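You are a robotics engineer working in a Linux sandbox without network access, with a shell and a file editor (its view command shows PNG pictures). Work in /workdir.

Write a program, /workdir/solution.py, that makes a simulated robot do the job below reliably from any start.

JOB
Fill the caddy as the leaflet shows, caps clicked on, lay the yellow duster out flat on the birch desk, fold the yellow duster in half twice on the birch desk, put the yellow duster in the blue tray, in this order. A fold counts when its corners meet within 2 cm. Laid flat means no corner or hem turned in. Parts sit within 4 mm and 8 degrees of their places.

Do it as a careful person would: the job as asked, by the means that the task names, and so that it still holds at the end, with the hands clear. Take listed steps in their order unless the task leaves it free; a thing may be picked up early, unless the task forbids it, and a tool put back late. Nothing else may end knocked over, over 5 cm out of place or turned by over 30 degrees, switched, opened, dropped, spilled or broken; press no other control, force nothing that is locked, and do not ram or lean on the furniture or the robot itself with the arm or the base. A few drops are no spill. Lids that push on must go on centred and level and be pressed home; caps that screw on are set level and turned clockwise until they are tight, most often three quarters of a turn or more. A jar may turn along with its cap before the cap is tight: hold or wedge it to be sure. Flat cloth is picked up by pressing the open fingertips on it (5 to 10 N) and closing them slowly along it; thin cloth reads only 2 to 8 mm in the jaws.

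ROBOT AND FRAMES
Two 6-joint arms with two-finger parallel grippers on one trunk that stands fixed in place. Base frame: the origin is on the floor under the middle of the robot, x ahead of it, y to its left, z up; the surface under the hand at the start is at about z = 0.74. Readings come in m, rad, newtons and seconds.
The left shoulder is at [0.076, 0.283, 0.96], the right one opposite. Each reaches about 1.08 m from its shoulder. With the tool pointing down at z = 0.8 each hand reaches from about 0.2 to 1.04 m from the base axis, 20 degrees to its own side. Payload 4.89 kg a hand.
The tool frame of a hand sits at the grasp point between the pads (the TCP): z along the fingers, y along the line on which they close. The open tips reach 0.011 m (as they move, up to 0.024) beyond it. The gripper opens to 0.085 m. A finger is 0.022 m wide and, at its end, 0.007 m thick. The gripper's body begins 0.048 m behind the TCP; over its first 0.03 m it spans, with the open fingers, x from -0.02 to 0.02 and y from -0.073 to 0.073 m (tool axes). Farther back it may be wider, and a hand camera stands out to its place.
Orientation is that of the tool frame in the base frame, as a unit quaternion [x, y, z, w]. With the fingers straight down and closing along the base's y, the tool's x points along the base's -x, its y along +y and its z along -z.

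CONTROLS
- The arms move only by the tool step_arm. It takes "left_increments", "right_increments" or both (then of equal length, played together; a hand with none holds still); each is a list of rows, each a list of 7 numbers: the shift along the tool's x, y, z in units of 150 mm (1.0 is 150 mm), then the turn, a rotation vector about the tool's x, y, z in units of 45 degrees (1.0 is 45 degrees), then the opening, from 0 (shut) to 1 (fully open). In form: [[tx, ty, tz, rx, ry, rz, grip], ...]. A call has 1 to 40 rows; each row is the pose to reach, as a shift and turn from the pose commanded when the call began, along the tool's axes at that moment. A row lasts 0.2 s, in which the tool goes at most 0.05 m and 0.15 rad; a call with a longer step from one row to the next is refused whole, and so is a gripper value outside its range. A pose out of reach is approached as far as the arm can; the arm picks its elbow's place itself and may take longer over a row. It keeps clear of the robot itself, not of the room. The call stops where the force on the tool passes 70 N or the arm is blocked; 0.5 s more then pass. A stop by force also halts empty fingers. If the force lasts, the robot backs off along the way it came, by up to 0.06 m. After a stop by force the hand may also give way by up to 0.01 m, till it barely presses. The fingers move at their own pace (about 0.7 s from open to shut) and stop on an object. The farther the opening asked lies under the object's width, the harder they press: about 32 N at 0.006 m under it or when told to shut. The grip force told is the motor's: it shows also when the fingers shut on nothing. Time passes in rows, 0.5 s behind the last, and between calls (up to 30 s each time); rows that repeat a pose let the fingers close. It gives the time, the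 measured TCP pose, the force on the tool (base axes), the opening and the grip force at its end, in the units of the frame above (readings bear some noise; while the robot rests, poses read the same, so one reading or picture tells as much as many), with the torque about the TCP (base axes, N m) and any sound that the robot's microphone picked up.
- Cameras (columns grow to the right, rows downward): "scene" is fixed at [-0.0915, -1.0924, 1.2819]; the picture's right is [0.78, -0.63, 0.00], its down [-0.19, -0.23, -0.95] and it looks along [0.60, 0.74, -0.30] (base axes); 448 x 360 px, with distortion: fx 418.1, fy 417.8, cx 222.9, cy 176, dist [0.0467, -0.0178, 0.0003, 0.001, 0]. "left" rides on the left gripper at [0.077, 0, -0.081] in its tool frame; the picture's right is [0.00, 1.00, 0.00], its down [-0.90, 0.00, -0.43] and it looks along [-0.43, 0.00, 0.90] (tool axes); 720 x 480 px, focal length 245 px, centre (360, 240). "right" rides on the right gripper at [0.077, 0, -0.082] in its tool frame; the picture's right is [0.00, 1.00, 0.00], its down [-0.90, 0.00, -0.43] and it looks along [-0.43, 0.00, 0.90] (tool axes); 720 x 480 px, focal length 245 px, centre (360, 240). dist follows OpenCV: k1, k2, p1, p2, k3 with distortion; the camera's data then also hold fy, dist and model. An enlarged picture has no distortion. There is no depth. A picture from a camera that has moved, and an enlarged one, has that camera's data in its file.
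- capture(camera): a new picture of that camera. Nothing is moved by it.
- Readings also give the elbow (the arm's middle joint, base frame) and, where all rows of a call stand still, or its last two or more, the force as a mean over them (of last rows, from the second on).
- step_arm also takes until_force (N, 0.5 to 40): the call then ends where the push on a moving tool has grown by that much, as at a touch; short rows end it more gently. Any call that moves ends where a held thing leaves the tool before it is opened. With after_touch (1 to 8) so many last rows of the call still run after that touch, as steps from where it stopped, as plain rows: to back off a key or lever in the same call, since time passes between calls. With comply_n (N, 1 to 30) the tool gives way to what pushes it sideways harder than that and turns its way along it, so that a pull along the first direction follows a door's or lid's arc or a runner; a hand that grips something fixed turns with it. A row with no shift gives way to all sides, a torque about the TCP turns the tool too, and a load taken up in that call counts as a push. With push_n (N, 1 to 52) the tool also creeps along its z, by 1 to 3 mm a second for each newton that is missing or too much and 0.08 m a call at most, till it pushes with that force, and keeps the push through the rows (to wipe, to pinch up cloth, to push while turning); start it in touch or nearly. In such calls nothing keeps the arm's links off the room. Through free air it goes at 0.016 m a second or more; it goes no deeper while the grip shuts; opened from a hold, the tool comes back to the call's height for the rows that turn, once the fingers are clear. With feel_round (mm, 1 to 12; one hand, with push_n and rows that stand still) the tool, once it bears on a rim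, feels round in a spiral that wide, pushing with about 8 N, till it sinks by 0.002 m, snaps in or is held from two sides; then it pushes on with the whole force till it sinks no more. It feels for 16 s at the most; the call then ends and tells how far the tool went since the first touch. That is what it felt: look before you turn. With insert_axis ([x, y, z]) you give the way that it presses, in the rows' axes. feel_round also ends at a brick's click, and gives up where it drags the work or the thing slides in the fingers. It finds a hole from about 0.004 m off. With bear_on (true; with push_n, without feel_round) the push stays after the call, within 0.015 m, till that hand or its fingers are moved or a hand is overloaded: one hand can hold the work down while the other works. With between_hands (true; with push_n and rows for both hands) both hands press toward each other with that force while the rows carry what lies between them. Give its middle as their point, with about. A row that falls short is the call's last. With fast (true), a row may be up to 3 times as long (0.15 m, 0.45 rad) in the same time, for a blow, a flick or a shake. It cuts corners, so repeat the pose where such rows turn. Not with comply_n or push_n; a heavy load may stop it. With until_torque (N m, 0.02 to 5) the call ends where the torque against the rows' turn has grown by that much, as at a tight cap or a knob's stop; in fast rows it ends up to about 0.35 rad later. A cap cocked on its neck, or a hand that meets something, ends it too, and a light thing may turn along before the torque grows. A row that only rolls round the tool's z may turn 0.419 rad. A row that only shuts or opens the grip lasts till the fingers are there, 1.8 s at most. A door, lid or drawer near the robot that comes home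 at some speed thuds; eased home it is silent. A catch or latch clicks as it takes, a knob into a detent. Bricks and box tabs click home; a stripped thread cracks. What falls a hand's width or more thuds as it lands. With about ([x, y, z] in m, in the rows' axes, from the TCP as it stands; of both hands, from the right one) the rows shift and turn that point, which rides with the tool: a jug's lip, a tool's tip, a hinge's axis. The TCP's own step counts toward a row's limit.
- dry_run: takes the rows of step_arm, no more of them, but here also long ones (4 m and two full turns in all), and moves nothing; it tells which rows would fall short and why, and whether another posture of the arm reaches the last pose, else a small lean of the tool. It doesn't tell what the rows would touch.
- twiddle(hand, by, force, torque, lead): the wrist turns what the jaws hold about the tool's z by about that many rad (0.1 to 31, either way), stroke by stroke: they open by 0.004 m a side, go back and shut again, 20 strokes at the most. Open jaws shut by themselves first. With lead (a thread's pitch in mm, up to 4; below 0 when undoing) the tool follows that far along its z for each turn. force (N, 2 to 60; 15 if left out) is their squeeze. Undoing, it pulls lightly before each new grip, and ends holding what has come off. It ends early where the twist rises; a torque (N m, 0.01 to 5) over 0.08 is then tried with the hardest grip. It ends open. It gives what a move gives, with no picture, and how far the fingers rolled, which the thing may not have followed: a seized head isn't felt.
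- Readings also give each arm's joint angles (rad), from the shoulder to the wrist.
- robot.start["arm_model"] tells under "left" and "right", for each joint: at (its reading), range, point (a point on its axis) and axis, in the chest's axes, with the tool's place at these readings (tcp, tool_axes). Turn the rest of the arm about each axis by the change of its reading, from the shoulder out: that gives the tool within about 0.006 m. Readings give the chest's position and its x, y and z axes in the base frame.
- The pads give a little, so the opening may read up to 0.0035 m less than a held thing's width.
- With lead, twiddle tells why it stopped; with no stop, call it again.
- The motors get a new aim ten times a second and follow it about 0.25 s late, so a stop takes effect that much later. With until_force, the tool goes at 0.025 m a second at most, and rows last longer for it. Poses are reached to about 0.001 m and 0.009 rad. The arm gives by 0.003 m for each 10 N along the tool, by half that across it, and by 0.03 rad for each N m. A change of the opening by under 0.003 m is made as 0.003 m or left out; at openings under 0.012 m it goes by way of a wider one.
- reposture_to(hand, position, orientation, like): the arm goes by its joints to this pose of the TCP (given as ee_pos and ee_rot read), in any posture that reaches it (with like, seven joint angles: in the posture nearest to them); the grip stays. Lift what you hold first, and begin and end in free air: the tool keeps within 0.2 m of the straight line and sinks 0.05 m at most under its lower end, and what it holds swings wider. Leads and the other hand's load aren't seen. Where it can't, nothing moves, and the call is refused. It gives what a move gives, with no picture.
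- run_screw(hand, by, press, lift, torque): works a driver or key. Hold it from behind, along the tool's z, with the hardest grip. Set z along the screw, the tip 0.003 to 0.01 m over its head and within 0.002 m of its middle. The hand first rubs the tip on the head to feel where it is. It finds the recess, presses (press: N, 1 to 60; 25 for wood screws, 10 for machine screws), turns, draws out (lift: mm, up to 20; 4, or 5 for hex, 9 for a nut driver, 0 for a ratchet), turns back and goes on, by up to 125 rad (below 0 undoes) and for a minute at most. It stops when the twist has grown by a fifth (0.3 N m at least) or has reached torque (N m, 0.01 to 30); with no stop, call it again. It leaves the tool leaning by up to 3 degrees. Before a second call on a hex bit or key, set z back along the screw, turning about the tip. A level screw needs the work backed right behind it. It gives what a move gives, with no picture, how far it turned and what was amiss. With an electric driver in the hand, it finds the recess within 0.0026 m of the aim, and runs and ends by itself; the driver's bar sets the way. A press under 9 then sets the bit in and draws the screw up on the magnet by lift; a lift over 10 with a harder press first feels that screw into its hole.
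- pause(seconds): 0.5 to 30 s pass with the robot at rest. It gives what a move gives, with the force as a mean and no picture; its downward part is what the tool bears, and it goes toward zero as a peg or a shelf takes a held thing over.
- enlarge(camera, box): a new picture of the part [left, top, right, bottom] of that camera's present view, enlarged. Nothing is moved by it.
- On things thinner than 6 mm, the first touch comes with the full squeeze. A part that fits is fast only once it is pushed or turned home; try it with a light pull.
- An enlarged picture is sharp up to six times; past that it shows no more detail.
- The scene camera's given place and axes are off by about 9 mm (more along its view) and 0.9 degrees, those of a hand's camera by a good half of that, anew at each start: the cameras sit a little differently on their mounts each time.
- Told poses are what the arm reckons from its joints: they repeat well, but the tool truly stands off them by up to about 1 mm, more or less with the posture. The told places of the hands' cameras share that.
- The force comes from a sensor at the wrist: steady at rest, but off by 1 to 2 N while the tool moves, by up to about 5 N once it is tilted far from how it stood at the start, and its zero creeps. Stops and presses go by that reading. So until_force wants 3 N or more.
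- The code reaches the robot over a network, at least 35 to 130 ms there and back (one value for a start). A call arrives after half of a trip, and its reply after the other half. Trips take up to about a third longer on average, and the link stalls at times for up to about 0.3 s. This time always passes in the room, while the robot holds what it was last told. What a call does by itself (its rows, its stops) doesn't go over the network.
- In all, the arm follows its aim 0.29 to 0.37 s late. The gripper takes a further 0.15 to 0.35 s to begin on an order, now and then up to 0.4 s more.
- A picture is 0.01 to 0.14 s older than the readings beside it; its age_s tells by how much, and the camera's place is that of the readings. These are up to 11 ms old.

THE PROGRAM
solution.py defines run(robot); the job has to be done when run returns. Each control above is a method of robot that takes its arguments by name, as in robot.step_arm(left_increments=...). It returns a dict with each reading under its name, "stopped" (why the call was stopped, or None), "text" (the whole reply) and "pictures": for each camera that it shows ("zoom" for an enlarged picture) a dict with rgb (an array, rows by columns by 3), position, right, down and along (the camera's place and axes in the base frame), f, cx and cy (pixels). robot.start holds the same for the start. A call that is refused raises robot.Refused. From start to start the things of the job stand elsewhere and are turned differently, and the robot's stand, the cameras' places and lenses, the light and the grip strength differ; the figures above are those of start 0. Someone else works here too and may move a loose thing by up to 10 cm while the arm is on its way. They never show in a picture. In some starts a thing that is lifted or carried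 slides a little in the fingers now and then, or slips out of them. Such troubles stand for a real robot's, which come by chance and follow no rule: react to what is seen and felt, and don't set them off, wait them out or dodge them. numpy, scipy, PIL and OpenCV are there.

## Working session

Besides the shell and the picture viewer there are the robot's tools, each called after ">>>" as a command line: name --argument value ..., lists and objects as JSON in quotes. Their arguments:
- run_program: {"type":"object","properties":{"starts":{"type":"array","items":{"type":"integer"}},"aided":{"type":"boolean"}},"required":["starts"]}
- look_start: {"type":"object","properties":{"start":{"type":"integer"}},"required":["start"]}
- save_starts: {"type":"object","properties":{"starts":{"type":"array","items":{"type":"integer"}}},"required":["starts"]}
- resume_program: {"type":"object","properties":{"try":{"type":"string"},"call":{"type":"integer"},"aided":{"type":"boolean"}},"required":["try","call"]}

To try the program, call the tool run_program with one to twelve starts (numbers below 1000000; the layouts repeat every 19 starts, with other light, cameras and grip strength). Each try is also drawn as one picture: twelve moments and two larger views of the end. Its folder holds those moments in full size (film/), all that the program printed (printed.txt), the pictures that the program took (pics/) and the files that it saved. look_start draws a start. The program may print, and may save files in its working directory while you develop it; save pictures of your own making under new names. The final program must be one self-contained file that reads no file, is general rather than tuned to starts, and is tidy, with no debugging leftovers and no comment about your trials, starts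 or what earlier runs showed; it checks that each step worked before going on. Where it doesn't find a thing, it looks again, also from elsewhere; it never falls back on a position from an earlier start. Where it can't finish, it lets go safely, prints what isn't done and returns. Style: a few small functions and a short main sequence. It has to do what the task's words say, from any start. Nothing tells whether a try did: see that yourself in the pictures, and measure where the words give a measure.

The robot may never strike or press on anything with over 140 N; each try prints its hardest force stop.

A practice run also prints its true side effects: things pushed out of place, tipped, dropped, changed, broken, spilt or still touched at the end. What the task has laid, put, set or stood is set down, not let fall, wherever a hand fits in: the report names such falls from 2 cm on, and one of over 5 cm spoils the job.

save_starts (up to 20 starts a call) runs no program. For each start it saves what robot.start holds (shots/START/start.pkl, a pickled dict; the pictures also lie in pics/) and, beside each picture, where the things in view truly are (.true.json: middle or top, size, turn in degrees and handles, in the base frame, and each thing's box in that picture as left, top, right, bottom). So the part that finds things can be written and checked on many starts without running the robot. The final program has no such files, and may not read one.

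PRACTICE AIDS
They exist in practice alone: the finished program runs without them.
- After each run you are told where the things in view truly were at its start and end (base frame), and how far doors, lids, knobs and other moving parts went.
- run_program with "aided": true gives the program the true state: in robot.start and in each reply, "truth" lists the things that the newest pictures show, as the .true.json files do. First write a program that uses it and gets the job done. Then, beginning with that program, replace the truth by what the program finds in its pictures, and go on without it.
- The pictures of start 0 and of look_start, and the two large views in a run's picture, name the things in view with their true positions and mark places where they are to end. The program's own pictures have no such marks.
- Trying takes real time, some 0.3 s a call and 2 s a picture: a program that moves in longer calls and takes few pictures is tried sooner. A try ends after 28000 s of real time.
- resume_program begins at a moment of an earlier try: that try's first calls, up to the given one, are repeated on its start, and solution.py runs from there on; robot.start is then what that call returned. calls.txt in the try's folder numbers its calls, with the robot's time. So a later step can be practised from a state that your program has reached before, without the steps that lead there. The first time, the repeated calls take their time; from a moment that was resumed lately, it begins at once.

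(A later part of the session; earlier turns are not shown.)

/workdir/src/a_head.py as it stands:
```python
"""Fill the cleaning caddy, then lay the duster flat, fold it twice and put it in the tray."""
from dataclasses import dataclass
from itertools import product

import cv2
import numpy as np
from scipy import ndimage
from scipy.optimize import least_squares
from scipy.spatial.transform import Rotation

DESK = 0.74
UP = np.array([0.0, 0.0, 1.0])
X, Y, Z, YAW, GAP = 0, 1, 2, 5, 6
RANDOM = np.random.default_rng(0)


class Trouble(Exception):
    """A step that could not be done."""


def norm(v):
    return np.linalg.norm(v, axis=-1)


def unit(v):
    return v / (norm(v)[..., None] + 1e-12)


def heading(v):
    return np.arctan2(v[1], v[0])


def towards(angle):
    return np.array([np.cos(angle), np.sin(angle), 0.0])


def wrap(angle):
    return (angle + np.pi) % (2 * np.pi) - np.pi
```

```bash
cd /workdir; ls; ls src tools; wc -l src/*; cat tools/build.sh
```

```text
__pycache__
old
pics
runs
shots
solution.py
src
start0
tools
view
src:
a_head.py
b_view.py
c_models.py
d_arms.py
dev.py
e_survey.py
f_caddy.py
g_cloth.py
h_fold.py
x1.py
x2.py
x3.py
x4.py
x5.py
x6.py
z_main.py

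tools:
brief.sh
build.sh
common.py
fitcaddy.py
fitparts.py
flatstat.py
fo.py
folds.py
fs.py
last.py
layouts.py
looks.py
looks2.py
mkres.py
mont.py
mounts.pkl
ol.py
pin.py
seq.sh
st.sh
t_cal.py
t_cap.py
t_close.py
t_find.py
t_fing.py
t_grasp.py
t_plan.py
t_prof.py
truth.py
vis.py
   40 src/a_head.py
   83 src/b_view.py
  311 src/c_models.py
  124 src/d_arms.py
   64 src/dev.py
   58 src/e_survey.py
  286 src/f_caddy.py
  350 src/g_cloth.py
  188 src/h_fold.py
   11 src/x1.py
   12 src/x2.py
   10 src/x3.py
   16 src/x4.py
   13 src/x5.py
   17 src/x6.py
   28 src/z_main.py
 1611 total
#!/bin/bash
# usage: build.sh main.py
cd /workdir/src; cat a_head.py dev.py b_view.py c_models.py d_arms.py e_survey.py $(ls f_*.py g_*.py h_*.py 2>/dev/null) $1 > ../solution.py; python3 -m py_compile ../solution.py; python3 -m pyflakes ../solution.py 2>/dev/null
```

```bash
cd /workdir; cat src/a_head.py src/dev.py src/b_view.py
```

```text
"""Fill the cleaning caddy, then lay the duster flat, fold it twice and put it in the tray."""
from dataclasses import dataclass
from itertools import product

import cv2
import numpy as np
from scipy import ndimage
from scipy.optimize import least_squares
from scipy.spatial.transform import Rotation

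DESK = 0.74
UP = np.array([0.0, 0.0, 1.0])
X, Y, Z, YAW, GAP = 0, 1, 2, 5, 6
RANDOM = np.random.default_rng(0)


class Trouble(Exception):
    """A step that could not be done."""


def norm(v):
    return np.linalg.norm(v, axis=-1)


def unit(v):
    return v / (norm(v)[..., None] + 1e-12)


def heading(v):
    return np.arctan2(v[1], v[0])


def towards(angle):
    return np.array([np.cos(angle), np.sin(angle), 0.0])


def wrap(angle):
    return (angle + np.pi) % (2 * np.pi) - np.pi


import time, pickle, builtins
LOG = open('log.txt', 'w'); TRUTH = []; T0 = time.time(); CALLS = [0]; SEEN = [-1]
def log(*a): builtins.print(' '.join(map(str, a)).replace('np.float64', '').replace('np.float32', ''), file=LOG, flush=True)
def r3(v, k=3): return np.round(np.asarray(v, float), k).tolist()
def note(arms, hand, n, q, m):
    r = arms.now; TRUTH[:] = r.get('truth', TRUTH)
    extra = [l[:100] for l in r['text'].split('\n') if not l.startswith(('t:', 'left_', 'right_', 'chest', 'left joints', 'right joints', 'stopped in'))]
    log(f"  #{CALLS[0]} t={r['t']} re={time.time()-T0:.0f} {hand[0]} n={n} aim={r3(q)} d={r3((m-q)[:3]*1000,1)} F={r[hand+'_contact_force']} op={r[hand+'_opening']} gf={r[hand+'_grasp_force']}", extra or '', ('STOP ' + r['stopped'][:70]) if r['stopped'] else '')
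def true(name):
    for t in TRUTH:
        if t['name'] == name and 'centre' in t: return t
class Counted:
    def __init__(s, robot): s.r = robot; s.start = robot.start; s.Refused = robot.Refused; TRUTH[:] = robot.start.get('truth', [])
    def __getattr__(s, k):
        def f(**kw):
            CALLS[0] += 1; return getattr(s.r, k)(**kw)
        return f
def snap(view, tag, marks=(), lines=()):
    im = np.clip(view.rgb[:, :, ::-1], 0, 255).astype(np.uint8).copy(); d = true('yellow duster')
    if d and 'own_corners' in d:
        for i, c in enumerate(d['own_corners']):
            u = view.project(np.array(c)).astype(int); cv2.circle(im, tuple(u), 4, (0, 0, 255), 1); cv2.putText(im, str(i), tuple(u + 6), 0, 0.5, (0, 0, 255), 1)
    for a, b in lines: cv2.line(im, tuple(view.project(a).astype(int)), tuple(view.project(b).astype(int)), (255, 0, 0), 2)
    for p in marks: cv2.circle(im, tuple(view.project(p).astype(int)), 0, (0, 255, 255), -1)
    cv2.imwrite(f'{tag}.jpg', im)


def gaps(tag):
    d = true('yellow duster')
    if d:
        c = np.array(d['own_corners']); log('GAPS', tag, [int(1000 * np.linalg.norm(c[i] - c[j])) for i, j in ((0, 1), (1, 2), (2, 3), (3, 0), (0, 2), (1, 3))], d['lies_open'], d['top_z'], d['own_corners'])


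NAMES = {'mister bottle': 'mister bottle', 'swab tube': 'swab tube', 'brush': 'dusting brush', 'air blower': 'air blower', 'mister cap': 'mister cap', 'tube cap': 'tube cap'}
def compare(tag, thing):
    if isinstance(thing, Caddy):
        t = true('cleaning caddy'); log('CMP', tag, 'caddy', r3(thing.middle), t and r3((thing.middle[:2] - t['centre'][:2]) * 1e3, 1), t and round(np.degrees(wrap(thing.yaw - np.radians(t['yaw']))), 1))
    else:
        t = true(NAMES[thing.solid.name]); log('CMP', tag, thing.solid.name, r3(thing.middle), t and r3(((thing.at(0.0405) if thing.solid is TUBE else thing.middle) - t['centre']) * 1e3, 1), 'tilt', round(np.degrees(thing.tilt)), t and t['tilt'])
def picture(view, tag, things, others=()):
    im = np.clip(view.rgb[:, :, ::-1], 0, 255).astype(np.uint8).copy()
    for t in things:
        s = sighted(t, view, [o for o in [*things, *others] if o is not t], 0.001)
        if s:
            for u in view.project(s[1]): cv2.circle(im, tuple(u.astype(int)), 1, (0, 255, 255), -1)
    SEEN[0] += 1; cv2.imwrite(f'p{SEEN[0]:02d}_{tag}.jpg', im)
def keep(views, solid, bench):
    SEEN[0] += 1; pickle.dump(dict(views=[(np.clip(v.rgb, 0, 255).astype(np.uint8), v.told_eye, v.told_axes, v.f, v.centre) for v in views], mount=View.mount, birch=View.birch, solid=solid.name, truth=list(TRUTH)), open(f'v{SEEN[0]:02d}.pkl', 'wb'))

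def state(arms, tag):
    v = arms.look(); SEEN[0] += 1; cv2.imwrite(f'c{SEEN[0]:02d}_{tag}.jpg', np.clip(v.rgb[:, :, ::-1], 0, 255).astype(np.uint8))
    d = true('yellow duster')
    if d:
        C = np.array(d['own_corners']); log('STATE', tag, np.round((C - [0, 0, DESK]) * 1e3).astype(int).tolist(), round(1e3 * norm(C[:, None] - C).max()), [(arms.now[h + '_opening'], arms.now[h + '_grasp_force']) for h in SIDES])


def side_look(arms, tag, at):
    r = arms.robot.capture(camera='scene'); p = r['pictures']['scene']; d = at - np.array(p['position'])
    u = np.array([p['cx'], p['cy']]) + p['f'] * np.array([d @ p['right'], d @ p['down']]) / (d @ p['along'])
    u = np.clip(u, (70, 70), np.array(p['rgb'].shape[1::-1]) - 70)
    r = arms.robot.enlarge(camera='scene', box=[int(v) for v in (*(u - 70), *(u + 70))]); SEEN[0] += 1
    cv2.imwrite(f'c{SEEN[0]:02d}_{tag}.jpg', r['pictures']['zoom']['rgb'][:, :, ::-1])


# ---------------------------------------------------------------- pictures

CAMERA = np.array([0.077, 0, -0.081])


class View:
    """A picture of the left hand's camera. Its mount error and the desk's colour are shared."""
    mount = np.zeros(6)
    birch = np.ones(3)

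    def __init__(self, picture, place, turn):
        self.rgb = cv2.GaussianBlur(picture["rgb"].astype(np.float32), (0, 0), 0.9)
        self.told_eye = place + turn.apply(CAMERA)
        self.told_axes = np.array([picture[k] for k in ("right", "down", "along")])
        self.f, self.centre = picture["f"], np.array([picture["cx"], picture["cy"]])
        self.masks = {}

    @property
    def eye(self):
        return self.told_eye + View.mount[:3] @ self.told_axes

    @property
    def axes(self):
        return Rotation.from_rotvec(View.mount[3:]).as_matrix().T @ self.told_axes

    def project(self, points):
        seen = (points - self.eye) @ self.axes.T
        return self.centre + self.f * seen[..., :2] / np.maximum(seen[..., 2:], 1e-3)

    def on_plane(self, pixels, z):
        rays = np.c_[(pixels - self.centre) / self.f, np.ones(len(pixels))] @ self.axes
        return self.eye + rays * ((z - self.eye[2]) / np.minimum(rays[:, 2], -1e-3))[:, None]

    def mask(self, colour):
        if not self.masks:
            red, green, blue = np.log((self.rgb + 4) / (View.birch + 4)).transpose(2, 0, 1)
            for name, mask in colours(red - green, blue - green, green).items():
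                self.masks[name] = cv2.morphologyEx(mask.astype(np.float32), cv2.MORPH_OPEN, np.ones((3, 3)))
        return self.masks[colour]

    def colours_at(self, points):
        return self.rgb[tuple(np.clip(self.project(points)[:, ::-1].astype(int), 0, np.array(self.rgb.shape[:2]) - 1).T)]

    def shows(self, colour, points):
        """1 where the points have this colour, 0 where they have another, 0.5 where they can't be seen."""
        mask, pixels = self.mask(colour), self.project(points)
        inside = ((pixels >= 0) & (pixels < mask.shape[::-1])).all(-1)
        column, row = np.moveaxis(np.where(inside[..., None], pixels, 0).astype(int), -1, 0)
        return np.where(inside, mask[row, column], 0.5)

    def explain(self, hull, colours):
        """Take a thing's pixels out of these colours' masks, so that nothing else is seen in them."""
        for colour in colours:
            cv2.fillConvexPoly(self.mask(colour), cv2.convexHull(self.project(hull).astype(np.int32)), 0.5)

    def edges(self, pixels, normals, reach):
        """The strongest edge near each pixel along its normal, and how clear it is (0 to 1)."""
        steps = np.linspace(-reach, reach, 41)
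        places = (pixels[:, None] + normals[:, None] * steps[:, None] - 0.5).astype(np.float32)
        strip = cv2.remap(self.rgb, places[..., 0], places[..., 1], cv2.INTER_LINEAR, borderValue=(np.nan,) * 3)
        slope = np.nan_to_num(norm(ndimage.gaussian_filter1d(strip, max(1, 20 / reach), axis=1, order=1))) * 20 / reach
        peak = (slope[:, 1:-1] >= slope[:, :-2]) & (slope[:, 1:-1] >= slope[:, 2:])
        best = (peak * (np.sqrt(slope) * np.exp(-(steps / reach) ** 2))[:, 1:-1]).argmax(1) + 1
        before, at, after = (slope[np.arange(len(best)), best + k] for k in (-1, 0, 1))
        between = np.clip(0.5 * (before - after) / np.minimum(before - 2 * at + after, -1e-6), -1, 1)
        return pixels + normals * (steps[best] + between * reach / 20)[:, None], np.clip(at / 4 - 0.25, 0, 1) * peak.any(1)


def colours(warm, cool, light):
    """Colour masks from log ratios to the desk: red to green, blue to green, and green itself."""
    return {
        "birch": (abs(warm) < 0.12) & (abs(cool) < 0.13) & (light > -0.6),
        "clutter": (cool > 0.13) | (abs(warm) > 0.3),
        "yellow": (-cool - 1.5 * warm > 0.24) & (abs(warm) < 0.25) & (cool < -0.2) & (light > -2.3),
        "red": warm > 0.42,
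        "green": (warm < -0.27) & (cool < 0.08),
        "blue": (warm < -0.33) & (cool > 0.42),
        "white": (warm > -0.21) & (warm < -0.05) & (cool > 0.05) & (cool < 0.28) & (light > -0.55),
        "brown": (warm > -0.04) & (warm < 0.16) & (abs(cool) < 0.14) & (light < -0.33),
        "dark": (warm > -0.23) & (warm < 0.05) & (cool > 0.1) & (cool < 0.36) & (light < -0.38),
    }
```

```bash
cd /workdir; cat src/g_cloth.py
```

```text
# ---------------------------------------------------------------- the duster

SIDE = 0.35
PINCH = 0.04
INSET = 0.033
TOUCH = DESK + 0.026
CELL = 0.005
GRID = np.stack(np.meshgrid(np.arange(0.37, 0.95, CELL), np.arange(-0.5, 0.7, CELL), [DESK], indexing="ij"), -1)[:, :, 0]


@dataclass
class Tip:
    """A point of the duster's outline that juts out, the outline both ways from it, and how much it looks like a corner."""
    place: np.ndarray
    inward: np.ndarray
    angle: float
    ways: tuple
    corner: float


@dataclass
class Grip:
    place: np.ndarray
    inward: np.ndarray


class Lane:
    """The clear strip of desk on which the duster is worked, and what stands beside it."""

    def __init__(self, things):
        self.things, self.blocked = things, np.zeros(GRID.shape[:2], bool)
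        self.middle, self.edge, self.room = np.array([0.63, 0.06, DESK]), 0.42, None

    def update(self, view):
        hidden = ndimage.binary_dilation(view.shows("yellow", GRID) > 0, iterations=3)
        self.blocked = ndimage.binary_opening(np.where(hidden, self.blocked, view.shows("birch", GRID) == 0), np.ones((5, 5)))
        self.room = ndimage.distance_transform_edt(~self.blocked) * CELL
        xs, ys = GRID[:, 0, X], GRID[0, :, Y]
        across = ndimage.distance_transform_edt(~self.blocked[(xs > 0.48) & (xs < 0.82)].any(0))
        best = np.argmax(across * (abs(ys - 0.06) < 0.13))
        self.edge = desk_edge(view, ys[best])
        self.middle = np.array([self.edge + 0.205, ys[best], DESK])
        log('lane', r3(self.middle), across[best] * CELL, round(self.edge, 4))  # dev

    def distance(self, points):
        """Whatever is neither bare desk nor duster counts as 3 cm high."""
        cells = (points[:, :2] - GRID[0, 0, :2]).T / CELL
        return np.hypot(ndimage.map_coordinates(self.room, cells, order=1), np.maximum(points[:, Z] - DESK - 0.03, 0))

    def admits(self, hand, hand_pose):
        return reaches(hand, lifted(hand_pose, 0.84)) and clearance(hand_pose, [self, *self.things]) > 0.005


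def desk_edge(view, y):
    """The x at which the picture turns most sharply from the floor to the lighter desk."""
    xs = np.arange(0.37, 0.48, 0.0005)
    points = np.stack(np.meshgrid(xs, y + np.linspace(-0.25, 0.25, 60), [DESK], indexing="ij"), -1).reshape(-1, 3)
    light = view.colours_at(points)[:, 0].reshape(len(xs), -1)
    return xs[ndimage.gaussian_filter1d(light, 3, axis=0, order=1).mean(1).argmax()]


def outline_of(view, colour, z):
    """The outline of the largest patch of this colour, anticlockwise, with a point every 2 mm."""
    mask = cv2.morphologyEx(view.mask(colour).astype(np.uint8), cv2.MORPH_CLOSE, np.ones((5, 5)))
    contours = cv2.findContours(mask, cv2.RETR_EXTERNAL, cv2.CHAIN_APPROX_NONE)[0]
    if not contours:
        return None
    points = view.on_plane(max(contours, key=cv2.contourArea)[:, 0] + 0.5, z)
    points = ndimage.gaussian_filter1d(points, 1.0, axis=0, mode="wrap")[::1 if area(points) > 0 else -1]
    closed = np.vstack([points, points[:1]])
    along = np.r_[0, np.cumsum(norm(np.diff(closed, axis=0)))]
    return np.transpose([np.interp(np.arange(0, along[-1], 0.002), along, column) for column in closed.T])


def area(outline):
    return cv2.contourArea(outline[:, :2].astype(np.float32), True)


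def straight_run(points):
    """How far the points go on nearly straight from the first: the index of the last of them."""
    for count in range(6, len(points) // 2):
        chord = points[count] - points[0]
        if abs(np.cross(unit(chord), points[:count] - points[0])[:, 2]).max() > 0.003 + 0.03 * norm(chord):
            break
    return int(((points[:count] - points[0]) @ unit(points[count * 2 // 3] - points[0])).argmax())


def tips_of(outline):
    ahead, behind = (unit(np.roll(outline, k, 0) - outline) for k in (-14, 14))
    angles = np.arctan2(np.cross(ahead, behind)[:, 2], (ahead * behind).sum(1)) % (2 * np.pi)
    tips = []
    for k in np.flatnonzero((angles == ndimage.minimum_filter1d(angles, 21, mode="wrap")) & (angles < 2.6)):
        ways = np.roll(outline, -k, 0), np.roll(outline, -k - 1, 0)[::-1]
        edges = [way[:straight_run(way) + 1] for way in ways]
        first, second = (unit(edge[min(len(edge) - 1, 25)] - edge[min(len(edge) - 2, 3)]) for edge in edges)
        angle = np.arccos(first @ second)
        corner = np.exp(-((angle - np.pi / 2) / 0.2) ** 2) * min(1, min(map(len, edges)) / 30)
        tips.append(Tip(outline[k], unit(ahead[k] + behind[k]), angle, ways, corner))
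    return tips


def pairs_of(tips):
    """Pairs of grips with their worth: the two ends of a hem, a corner and a point along its edge, a corner and any tip."""
    for tip in tips:
        first = Grip(tip.place + INSET * tip.inward, tip.inward)
        for way, sense in zip(tip.ways, (1, -1)):
            edge = way[:straight_run(way) + 1]
            end = min(tips, key=lambda other: norm(other.place - edge[-1]))
            if norm(end.place - edge[-1]) < 0.025:
                edge = edge[:norm(edge - end.place).argmin() + 1]
            length = norm(edge[-1] - edge[0])
            if not 0.2 < length < 0.375:
                edge = way[:np.argmax(norm(way - tip.place) > 0.24) + 1]
            along = unit(edge[-1] - edge[max(0, len(edge) - 30)])
            across = sense * np.cross(UP, along)
            if 0.31 < length < 0.375 and end.angle < 2.0:
                inward = unit(unit(across - along) + end.inward)
                yield 2 * tip.corner + end.corner + (0.5 if length > 0.335 else -0.4), "hem", first, Grip(edge[-1] + INSET * inward, inward)
            if len(edge) > 1:
                turned_in = np.clip(min(SIDE - length, length - 0.215), 0, None) * (end.corner > 0.5)
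                second = Grip(edge[-1] - (0.02 + turned_in) * along + 0.03 * across, across)
                yield (2 * tip.corner + length, "part", first, second) if 0.2 < length < 0.375 else (1.5 * tip.corner - 0.4 + length, "side", first, second)
        for other in tips:
            if 0.2 < norm(other.place - tip.place) < 0.42:
                diagonal = unit(other.place - tip.place) @ tip.inward > 0.985
                yield 1.5 * tip.corner - 0.35 - 0.5 * diagonal, "any", first, Grip(other.place + INSET * other.inward, other.inward)


def line_of(poses):
    """The middle of the line between the two hands, its angle from the y axis and its length."""
    between = (poses["left"] - poses["right"])[:2]
    return (poses["left"] + poses["right"])[:3] / 2, wrap(heading(between) - np.pi / 2), norm(between)


def swung(poses, middle, z, slant=0.0, width=None, lean=0.0):
    """The two hands moved as one, so that the line between them has this middle, height and slant."""
    _, old_slant, old_width = line_of(poses)
    half = (width or old_width) / 2 * towards(slant + np.pi / 2)
    return {hand: pose(np.r_[middle[:2], z] + SIDES[hand] * half, p[YAW] + slant - old_slant, p[GAP], (0, -lean))
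            for hand, p in poses.items()}


def apart(poses):
    """The gap between the two hands and their cameras, seen from above."""
    left, right = ([p[:3], p[:3] + 0.065 * attitude(p).apply([1, 0, 0])] for p in poses.values())
    return min(norm((a - b)[:2]) for a in left for b in right) - 0.125


def under_forearm(hand, place, other):
    """Whether a hand at `other` would stand in the way of the arm that reaches to `place`."""
    forward, offset = unit((place - (0.06, 0.42 * SIDES[hand], 0)) * (1, 1, 0)), other - place
    return offset @ forward < 0.08 and -SIDES[hand] * np.cross(forward, offset)[2] < 0.11 + 0.05 * (offset @ forward < -0.05)


def by_hand(*grips):
    return dict(zip(SIDES, sorted(grips, key=lambda grip: -grip.place[Y])))


def poses_at(grip, gap=PINCH):
    """The hand's poses over a grip at which the fingers close along its direction."""
    yaws = (heading(grip.inward) + np.pi / 2) % np.pi + np.pi * np.arange(-2, 2)
    return [pose((*grip.place[:2], TOUCH + 0.003), yaw, gap) for yaw in sorted(yaws, key=abs)]


def hands_for(lane, grips, way):
    """Poses of the two hands at their grips from which they can go the way; None if there are none."""
    places = [grip.place for grip in grips.values()]
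    if under_forearm("left", *places) or under_forearm("right", *places[::-1]):
        return None
    choices = [[p for p in poses_at(grips[hand]) if lane.admits(hand, p)] for hand in SIDES]
    options = [dict(zip(SIDES, pair)) for pair in product(*choices)]
    for poses in sorted(options, key=lambda poses: -min(apart(poses), 0.06)):
        if apart(poses) > 0 and all(lane.admits(hand, step[hand]) for step in way(poses) for hand in SIDES):
            return poses


def together(arms, steps, **options):
    return arms.move(**{hand: [step[hand] for step in steps] for hand in steps[0]}, **options)


def touch_down(arms, poses):
    """Set the fingertips on the cloth. False where something else is in the way."""
    floor = {hand: but(p, z=DESK + fingertip(p[GAP])) for hand, p in poses.items()}
    if not together(arms, [{hand: but(p, z=z) for hand, p in poses.items()} for z in (max(0.8, min(arms.aim[h][Z] for h in poses)), 0.795)]):
        return False
    together(arms, [floor], step=0.005, until_force=7)
    return all(arms.aim[hand][Z] < floor[hand][Z] + 0.024 for hand in poses)


def work_fingers(arms, shifts, gap, push):
    """Open or close the fingers slowly while their tips press on the cloth, each hand shifting by its shift."""
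    start = {hand: arms.aim[hand] for hand in shifts}
    steps = []
    for part in (0, 0, *np.linspace(0, 1, 1 + round(max(abs(p[GAP] - gap) for p in start.values()) / 0.005)), 1):
        gaps = {hand: p[GAP] + (gap - p[GAP]) * part for hand, p in start.items()}
        steps.append({h: but(p, shifts[h] * part + UP * (fingertip(gaps[h]) - fingertip(p[GAP])), gap=gaps[h]) for h, p in start.items()})
    together(arms, steps, push_n=push)


def pinch(arms, poses, inwards, tries=3, push=8):
    """Pinch up a pleat; a hand with an inward direction keeps its inner finger still. True if all hands hold."""
    together(arms, [{hand: but(p, z=0.89) for hand, p in poses.items()}])
    for attempt in range(tries):
        if not touch_down(arms, poses):
            return False
        work_fingers(arms, {hand: inwards[hand] * p[GAP] / 2 for hand, p in poses.items()}, 0.0, push)
        together(arms, [{hand: but(arms.aim[hand], 0.006 * UP) for hand in poses}])
        log('PINCH', attempt, [(h[0], arms.now[h + '_opening'], arms.now[h + '_grasp_force']) for h in poses])  # dev
        poses = {h: but(p, 0.004 * inwards[h], gap=p[GAP] + 0.01) for h, p in poses.items() if arms.now[h + "_opening"] < 0.0017}
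        if not poses:
            return True
    return False


def let_go(arms):
    """Open the hands and lift them off the desk."""
    for attempt in range(3):
        low = {hand: but(p, gap=max(PINCH, p[GAP])) for hand, p in arms.aim.items() if p[Z] < 0.88 or p[GAP] < 0.01}
        if not low or together(arms, [low, {hand: lifted(p, 0.89) for hand, p in low.items()}]):
            return


def look_down(arms, middle):
    let_go(arms)
    together(arms, [{"left": pose((middle[X] - 0.02, middle[Y], 1.14)), "right": pose((0.5, middle[Y] - 0.4, 1.0), gap=PINCH)}])
    return arms.look([144, 0, 576, 288])


def trail_out(arms, lane, outline):
    """Lift the duster by one point and trail it over the desk, so that its lowest corner comes to lie alone."""
    grips = [Grip(tip.place + 0.028 * tip.inward, tip.inward) for tip in RANDOM.permutation(tips_of(outline))]
    options = [(hand, grip, p) for grip in grips for hand in SIDES for p in poses_at(grip) if lane.admits(hand, p)]
    grip = Grip(0.7 * outline.mean(0) + 0.3 * RANDOM.choice(outline), towards(RANDOM.uniform(0, np.pi)))
    options += [(hand, grip, p) for hand in SIDES for p in poses_at(grip) if reaches(hand, p) and clearance(p, lane.things) > 0.005]
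    if not options:
        raise Trouble("the duster lies where no hand can take it")
    hand, grip, start = options[0]
    log('  pair 0 trail', hand, r3(grip.place[:2]))  # dev
    if hand == "right":
        arms.move(left=[pose((0.5, 0.5, 1.1))])
    drawn = towards(0.8 * SIDES[hand])
    if held := pinch(arms, {hand: start}, {hand: grip.inward}):
        top, end, lean = lane.middle - 0.19 * drawn, lane.middle + 0.19 * drawn, 0.6 * np.cross(drawn * (1, -1, 0), UP)
        way = (top, 1.2, lean), (top, 1.2, lean), (top, 1.14, lean), (end - 0.06 * drawn, 0.81, (0, 0)), (end, TOUCH + 0.012, (0, 0))
        arms.move(**{hand: [but(arms.aim[hand], z=0.92)] + [pose((*place[:2], z), 0.0, 0.0, lean) for place, z, lean in way]})
    return drawn if held else None


def spread(arms, lane, first, second, slack, overturn):
    """Lift the duster by a corner and a second grip, let it hang free and draw it out with the held hem leading.

    Gives the way it was drawn, or None where the hands can't take it so.
    """
    grips = by_hand(first, second)
    normal = np.cross(grips["left"].place - grips["right"].place, UP)
    homeward = not slack and ((first.inward + second.inward) @ normal > 0) != overturn
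    drawn, lean = towards(np.pi * homeward), 0.75 * homeward

    def way(poses):
        width = min(line_of(poses)[2], 0.32)
        middle = lane.middle + (0, np.sign((first.place - second.place)[Y]) * max(0, 0.275 - width) / 2, 0)
        return [swung(poses, middle + along * drawn, z, 0, width, lean * (z > 1)) for along, z in
                ((-0.195, 1.13), (-0.195, 1.09), (0.06, 0.82), (0.14, TOUCH + 0.02), (0.128, TOUCH + 0.002))]

    if not (poses := hands_for(lane, grips, way)):
        return None
    if not pinch(arms, poses, {hand: grip.inward for hand, grip in grips.items()}):
        return 0 * drawn
    held, top = dict(arms.aim), line_of(way(poses)[0])[0]
    middle, slant, width = line_of(held)
    width = min(width, 0.32)
    together(arms, [swung(held, middle, 0.82, slant, width)] + [
        swung(held, middle + (top - middle) * part, 0.84 + 0.29 * min(1, 1.4 * part), slant * (1 - part), width, lean * part)
        for part in (0.25, 0.5, 0.75, 1, 1, 1)])
    if slack and width < 0.31:
        together(arms, [swung(held, top, 1.13, 0, min(0.32, width + 0.1))], step=0.004, until_force=3)
        held = swung(held, top, 1.13, 0, line_of(arms.aim)[2] - 0.006)
    log('HANG', homeward, round(width, 3), round(line_of(held)[2], 3), [(arms.now[h + '_opening'], arms.now[h + '_grasp_force']) for h in SIDES])  # dev
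    together(arms, way(held)[1:-1])
    together(arms, way(held)[-1:], step=0.004, until_force=8)
    work_fingers(arms, {hand: 0.012 * drawn - 0.023 * towards(heading(grip.inward) - slant) for hand, grip in grips.items()}, 0.046, 5)
    return drawn


def corners_of(outline):
    """Where the sides of a four-sided outline cross: at the near right, far right, far left and near left."""
    rough = cv2.boxPoints(cv2.minAreaRect(outline[:, :2].astype(np.float32)))
    marks = np.sort([norm(outline[:, :2] - corner).argmin() for corner in rough])
    lines = []
    for start, end in zip(marks, np.r_[marks[1:], marks[0] + len(outline)]):
        side = outline[np.linspace(start, end, 41)[3:-3].astype(int) % len(outline), :2]
        normal = np.linalg.svd(side - side.mean(0))[2][1]
        lines.append(np.r_[normal, -normal @ side.mean(0)])
    crossings = np.cross(np.roll(lines, 1, 0), lines)
    corners = np.c_[crossings[:, :2] / (crossings[:, 2:] + 1e-9), np.full(4, DESK)]
    return np.roll(corners, -corners.sum(1).argmin(), 0)


def is_sheet(outline, length, width, slack):
    """Whether the outline is that of a rectangle, so long and so wide, with its corners out."""
    corners = corners_of(outline)
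    sides, missing = norm(np.roll(corners, -1, 0) - corners), norm((outline[:, None] - corners)[..., :2]).min(0)
    log('sheet', r3(sides, 4), r3(missing), round(area(outline) / length / width, 3), r3(corners[:, :2]))  # dev
    return (abs(sides - (length, width) * 2).max() < slack and missing.max() < slack
            and abs(area(outline) / (length * width) - 1) < slack / min(length, width))


def axis_of(corners):
    return unit(corners[1] - corners[0] + corners[2] - corners[3])


def see_cloth(arms, lane):
    for shift in ((0, 0, 0), (-0.1, 0.2, 0), (-0.1, -0.2, 0)):
        view = look_down(arms, lane.middle + shift)
        lane.update(view)
        outline = outline_of(view, "yellow", DESK + 0.003)
        d = true('yellow duster'); SEEN[0] += 1; snap(view, f'look{SEEN[0]}'); log('LOOK', SEEN[0], 'call', CALLS[0], 't', arms.now['t'], d and (d['lies_open'], d['top_z'], d['own_corners']))  # dev
        if outline is not None:
            pickle.dump((outline, d, np.clip(view.rgb, 0, 255).astype(np.uint8), view.eye, view.axes, view.f, view.centre), open(f'o{SEEN[0]}.pkl', 'wb'))  # dev
            return outline
    raise Trouble("the duster wasn't found")


def open_out(arms, lane, outline, drawn, stale):
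    """One step toward a flat duster, by the most promising grips; the staler the work, the freer the choice."""
    tips = tips_of(outline)
    log('  tips', stale, [(r3(t.place[:2]), round(np.degrees(t.angle)), round(t.corner, 2)) for t in tips])  # dev
    if drawn is not None and tips:
        min(tips, key=lambda tip: tip.place @ drawn).corner += 0.4 * norm(drawn)
        for worth, kind, first, second in sorted(pairs_of(tips), key=lambda pair: (0.3 + 0.4 * stale) * RANDOM.random() - pair[0]):
            if worth > 0.3 and (drawn := spread(arms, lane, first, second, kind in ("side", "any"), stale % 3 == 2)) is not None:
                log('  pair', round(worth, 2), kind, r3(first.place[:2]), r3(second.place[:2]))  # dev
                return drawn
    return trail_out(arms, lane, outline)


def lay_flat(arms, lane):
    """Open the duster out till it lies flat and square in the lane. Gives its corners."""
    drawn, widest, stale = None, 0.0, 0
    for attempt in range(45):
        outline = see_cloth(arms, lane)
        if is_sheet(outline, SIDE, SIDE, 0.012):
            corners, drawn = corners_of(outline), np.zeros(3)
            if norm(corners.mean(0) - lane.middle) < 0.08 and abs(heading(axis_of(corners))) < 0.2:
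                return corners
        widest, stale = (area(outline), 0) if area(outline) > 1.1 * widest else (widest, stale + 1)
        if stale > (2 if widest < 0.75 * SIDE ** 2 else 6):
            drawn, widest, stale = None, 0.0, 0
        drawn = open_out(arms, lane, outline, drawn, stale)
    raise Trouble("the duster couldn't be laid flat")
```

```bash
cd /workdir; cat src/h_fold.py src/z_main.py
```

```text
# ---------------------------------------------------------------- folding and stowing

HALF = 0.177
OVERHANG = 0.028
DEPTH = 0.026
BEARING = 1.38


class Rumpled(Exception):
    """The duster has lost its shape and has to be laid out again."""


def see_sheet(arms, lane, length, width):
    """The corners of the folded duster, if it has this size."""
    outline = see_cloth(arms, lane)
    gaps(f'{length} {width}')  # dev
    if not is_sheet(outline, length, width, 0.022):
        raise Rumpled
    return corners_of(outline)


def sides_of(corners):
    """For each hand the near and the far end of the sheet's side."""
    return {"left": corners[[3, 2]], "right": corners[[0, 1]]}


def shove(arms, start, start_yaw, end, end_yaw, aside=0.0):
    """Press open fingertips on the cloth, the left hand's or with `aside` both hands', and shove and turn it over the desk."""
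    def hands_at(place, yaw, heights):
        return {hand: pose(np.r_[place[:2], z] + SIDES[hand] * aside * towards(yaw + np.pi / 2), yaw) for hand, z in heights.items()}

    above = hands_at(start, start_yaw, dict.fromkeys(SIDES if aside else ["left"], 0.89))
    if not together(arms, [above]) or not touch_down(arms, above):
        raise Rumpled
    here = {hand: arms.aim[hand] for hand in above}
    there = hands_at(end, end_yaw, {hand: p[Z] for hand, p in here.items()})
    together(arms, [here, here, there, there], step=0.015, push_n=8)


def turn_right(arms, corners, end):
    shove(arms, corners.mean(0), heading(axis_of(corners)), end, -np.pi / 2)


def tips_at(place, yaw, gap, lean, finger=0.0):
    """The pose at which the fingertips' middle is at the place, or with `finger` the tip of the lower finger."""
    hand_pose = backed(pose(place, yaw, gap, lean), fingertip(gap))
    across = attitude(hand_pose).apply([0, 1, 0])
    return but(hand_pose, finger * np.sign(across[Z]) * across * gap / 2)


def pointing(hand, tip, bearing, lean, gap=0.0, roll=0.0):
    """A hand leaning toward the bearing (mirrored for the left one), its lower fingertip at `tip`, rolled about its fingers."""
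    side = -SIDES[hand]
    return tips_at(tip, side * (bearing - np.pi / 2 - roll), gap, lean * np.cross(towards(side * bearing), UP), 1.0)


def at_edge(arms, lane, length, width, work):
    """Shove the duster till its near end juts over the desk's edge, for the work that takes it by that end."""
    for attempt in range(7):
        corners = see_sheet(arms, lane, length, width)
        along, goal = axis_of(corners), np.array([lane.edge - OVERHANG, lane.middle[Y] - 0.01, DESK])
        near = corners[1:3] - length * along
        log('EDGE', r3(near[:, X] - goal[X]), r3(near[:, Y].mean() - goal[Y]), round(heading(along), 3))  # dev
        if abs(near[:, X] - goal[X]).max() > 0.008 or abs(near[:, Y].mean() - goal[Y]) > 0.025:
            shove(arms, near.mean(0) + 0.06 * along, heading(along), goal + (0.06, 0, 0), 0.0, 0.11 * (width == SIDE))
        elif work(arms, lane, corners):
            return
    raise Rumpled


def take_overhang(arms, tips):
    """Come from the side and take the corners that jut over the desk's edge by their faces. True if all hands hold."""
    def at(aside, height, gap=0.07):
        return {hand: pointing(hand, tip + (0, SIDES[hand] * aside, height), BEARING, 1.05, gap) for hand, tip in tips.items()}

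    if together(arms, [at(0.06, 0.12), at(0.06, 0.04)]) and together(arms, [at(0.06, -0.028), at(0, -0.028), at(0, 0)], step=0.005, until_force=7):
        state(arms, 'under')  # dev
        together(arms, [at(0, 0, gap) for gap in (0.05, 0.035, 0.025, 0.018, 0.012, 0.006, 0, 0)])
        state(arms, 'gripped')  # dev
        if all(0.0007 < arms.now[hand + "_opening"] < 0.014 for hand in tips):
            return True
    opened = {hand: but(arms.aim[hand], gap=0.05) for hand in tips}
    together(arms, [opened, {hand: but(p, (-0.012, SIDES[hand] * 0.06, 0)) for hand, p in opened.items()}], step=0.015)
    return False


def overhanging(lane, hand, near, far):
    """Where a fingertip goes to take the end of this side."""
    along = unit(far - near)
    inside = far - SIDES[hand] * DEPTH * np.cross(UP, along)
    return inside + along * (lane.edge - 0.014 - inside[X]) / along[X] - 0.001 * UP


def fold_over(arms, lane, corners):
    """Take the overhanging end by its corners and lay it on the far end, the hands rolling over with it."""
    tips, shifts = {}, {}
    for hand, (near, far) in sides_of(corners).items():
        tips[hand], along = overhanging(lane, hand, near, far), unit(far - near)
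        shifts[hand] = (2 * (far - tips[hand]) @ along - SIDE - 0.01) * along + 0.014 * UP
    last_lean = 0.4 if norm(corners[0] - corners[3]) > 0.25 else 0.7

    def at(part, gap=0.0):
        return {hand: pointing(hand, tips[hand] + part * shifts[hand] + 0.145 * abs(np.sin(np.pi * part)) ** 0.9 * UP, BEARING + 0.25 * part,
                               np.interp(part, (0, 0.8), (1.05, last_lean)), gap, 2.6 * min(1, 1.15 * part)) for hand in SIDES}

    if not take_overhang(arms, tips):
        return False
    together(arms, [at(part) for part in np.arange(1, 17) / 16], step=0.03)
    state(arms, 'laid'); side_look(arms, 'laid', lane.middle)  # dev
    opened = at(1.0, 0.02)
    together(arms, [opened, opened, {hand: but(backed(p, 0.025), (0.005, SIDES[hand] * 0.025, 0)) for hand, p in opened.items()}], step=0.01)
    return True


def see_tray(arms):
    """The tray's middle and turn, and the view that shows it."""
    for x, y in ((0.62, 0.0), (0.52, -0.1), (0.68, 0.05)):
        let_go(arms)
        together(arms, [{"left": pose((x, y, 1.14)), "right": pose((0.3, -0.65, 1.05), gap=PINCH)}])
        view = arms.look([0, 0, 450, 300])
        if (outline := outline_of(view, "blue", DESK + 0.02)) is not None:
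            middle, size, angle = cv2.minAreaRect(outline[:, :2].astype(np.float32))
            SEEN[0] += 1; snap(view, f'look{SEEN[0]}'); log('TRAY', r3(middle), r3(size), round(angle, 1))  # dev
            if abs(np.subtract(size, 0.255)).max() < 0.025:
                return np.r_[middle, DESK], np.radians(angle), view
    raise Trouble("the tray wasn't found")


def trailing(tip, bearing, lean, skew=BEARING - np.pi / 4, gap=0.0):
    """The right hand's pose at which the held packet's diagonal leaves the fingertips with this bearing and lean."""
    turn = attitude(pointing("right", tip, bearing, lean)) * Rotation.from_rotvec((0, skew, 0))
    return backed(pose_of(tip, turn, gap), fingertip(gap))


def way_into(tray, diagonal):
    """The poses that draw the hanging packet down along a diagonal of the tray."""
    along = towards(diagonal)
    end = tray - 0.08 * along + 0.016 * np.cross(UP, along)
    way = (0.27, 0.29, -0.1, 0.6), (0.25, 0.235, -0.1, 0.6), (0.17, 0.15, 0.1, 0.6), (0.06, 0.07, 0.4, 0.6), (0.0, 0.022, 0.5, 0.5)
    return [trailing(end + back * along + height * UP, diagonal, lean, skew) for back, height, lean, skew in way]


def stow(arms, lane, corners):
    """Take the folded duster by its four corners, which lie at the near right, and draw it down into the tray."""
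    tray, turn, _ = see_tray(arms)
    diagonals = sorted(wrap(turn + np.pi / 4 + np.pi / 2 * np.arange(4) - 1.4) + 1.4, key=lambda diagonal: abs(diagonal - 1.4))
    diagonal = max(diagonals, key=lambda diagonal: all(reaches("right", p) for p in way_into(tray, diagonal)))
    arms.move(left=[pose((0.5, 0.5, 1.1))])
    tip = overhanging(lane, "right", *sides_of(corners)["right"]) + (0, 0.004, 0)
    if not take_overhang(arms, {"right": tip}):
        return False
    way = way_into(tray, diagonal)
    arms.move(right=[trailing(tip + shift, BEARING - skew, lean, skew) for shift, lean, skew in
                     (((0, 0, 0.03), 1.05, 0), ((0.03, 0.03, 0.12), 0.7, 0.3), ((0.09, 0.09, 0.26), 0.0, 0.6))] + way[:1] + way[:-1], step=0.025)
    arms.move(right=way[-1:], step=0.01, until_force=8)
    opened = but(arms.aim["right"], gap=0.024)
    arms.move(right=[opened, opened, but(backed(opened, 0.05), -0.015 * towards(diagonal))], step=0.012)
    return True


def check_tray(arms):
    """The duster has to lie folded and wholly inside the tray."""
    tray, turn, view = see_tray(arms)
    outline = outline_of(view, "yellow", DESK + 0.01)
    gaps('tray')  # dev
    if outline is None or not is_sheet(outline, HALF, HALF, 0.025):
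        raise Rumpled
    log('INSIDE', abs((outline - tray) @ np.transpose([towards(turn), towards(turn + np.pi / 2)])).max())  # dev
    if abs((outline - tray) @ np.transpose([towards(turn), towards(turn + np.pi / 2)])).max() > 0.125:
        raise Rumpled


def put_duster_away(arms, lane):
    for attempt in range(6):
        try:
            lay_flat(arms, lane)
            at_edge(arms, lane, SIDE, SIDE, fold_over)
            turn_right(arms, see_sheet(arms, lane, HALF, SIDE), lane.middle)
            at_edge(arms, lane, SIDE, HALF, fold_over)
            turn_right(arms, see_sheet(arms, lane, HALF, HALF), (lane.edge + 0.13, lane.middle[Y]))
            at_edge(arms, lane, HALF, HALF, stow)
            return check_tray(arms)
        except Rumpled:
            print("The duster doesn't lie as it should; it is laid out again.")
            log('RUMPLED')  # dev
    raise Trouble("the duster couldn't be folded and put in the tray")


# ---------------------------------------------------------------- the job

def withdraw(arms):
    """Set down whatever a hand still holds, and lift both hands clear."""
    for hand in SIDES:
        if arms.now[hand + "_grasp_force"] > 5 and arms.now[hand + "_opening"] > 0.001:
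            arms.move(**{hand: [but(arms.aim[hand], z=TOUCH, gap=0.0)]}, step=0.005, until_force=5)
            arms.move(**{hand: [but(arms.aim[hand], gap=0.06)] * 2})
    together(arms, [{hand: lifted(p, 0.95) for hand, p in arms.aim.items()}])


def run(robot):
    robot = Counted(robot)  # dev
    arms, undone = Arms(robot), "filling the caddy and putting the duster away"
    try:
        park(arms)
        bench = Bench(meet_caddy(arms), {}, {}, [])
        log('MOUNT', View.mount.tolist(), View.birch.tolist())  # dev
        survey(arms, bench)
        fill_caddy(arms, bench)
        undone = "putting the duster away"
        log('FILLED', CALLS[0], arms.now['t'], r3(bench.caddy.middle), round(bench.caddy.yaw, 3))  # dev
        put_duster_away(arms, Lane(bench.things()))
        print("Done.")
    except (Trouble, robot.Refused) as trouble:
        print(f"Not done: {undone} ({trouble}).")
        import traceback; log(traceback.format_exc())  # dev
    withdraw(arms)
```

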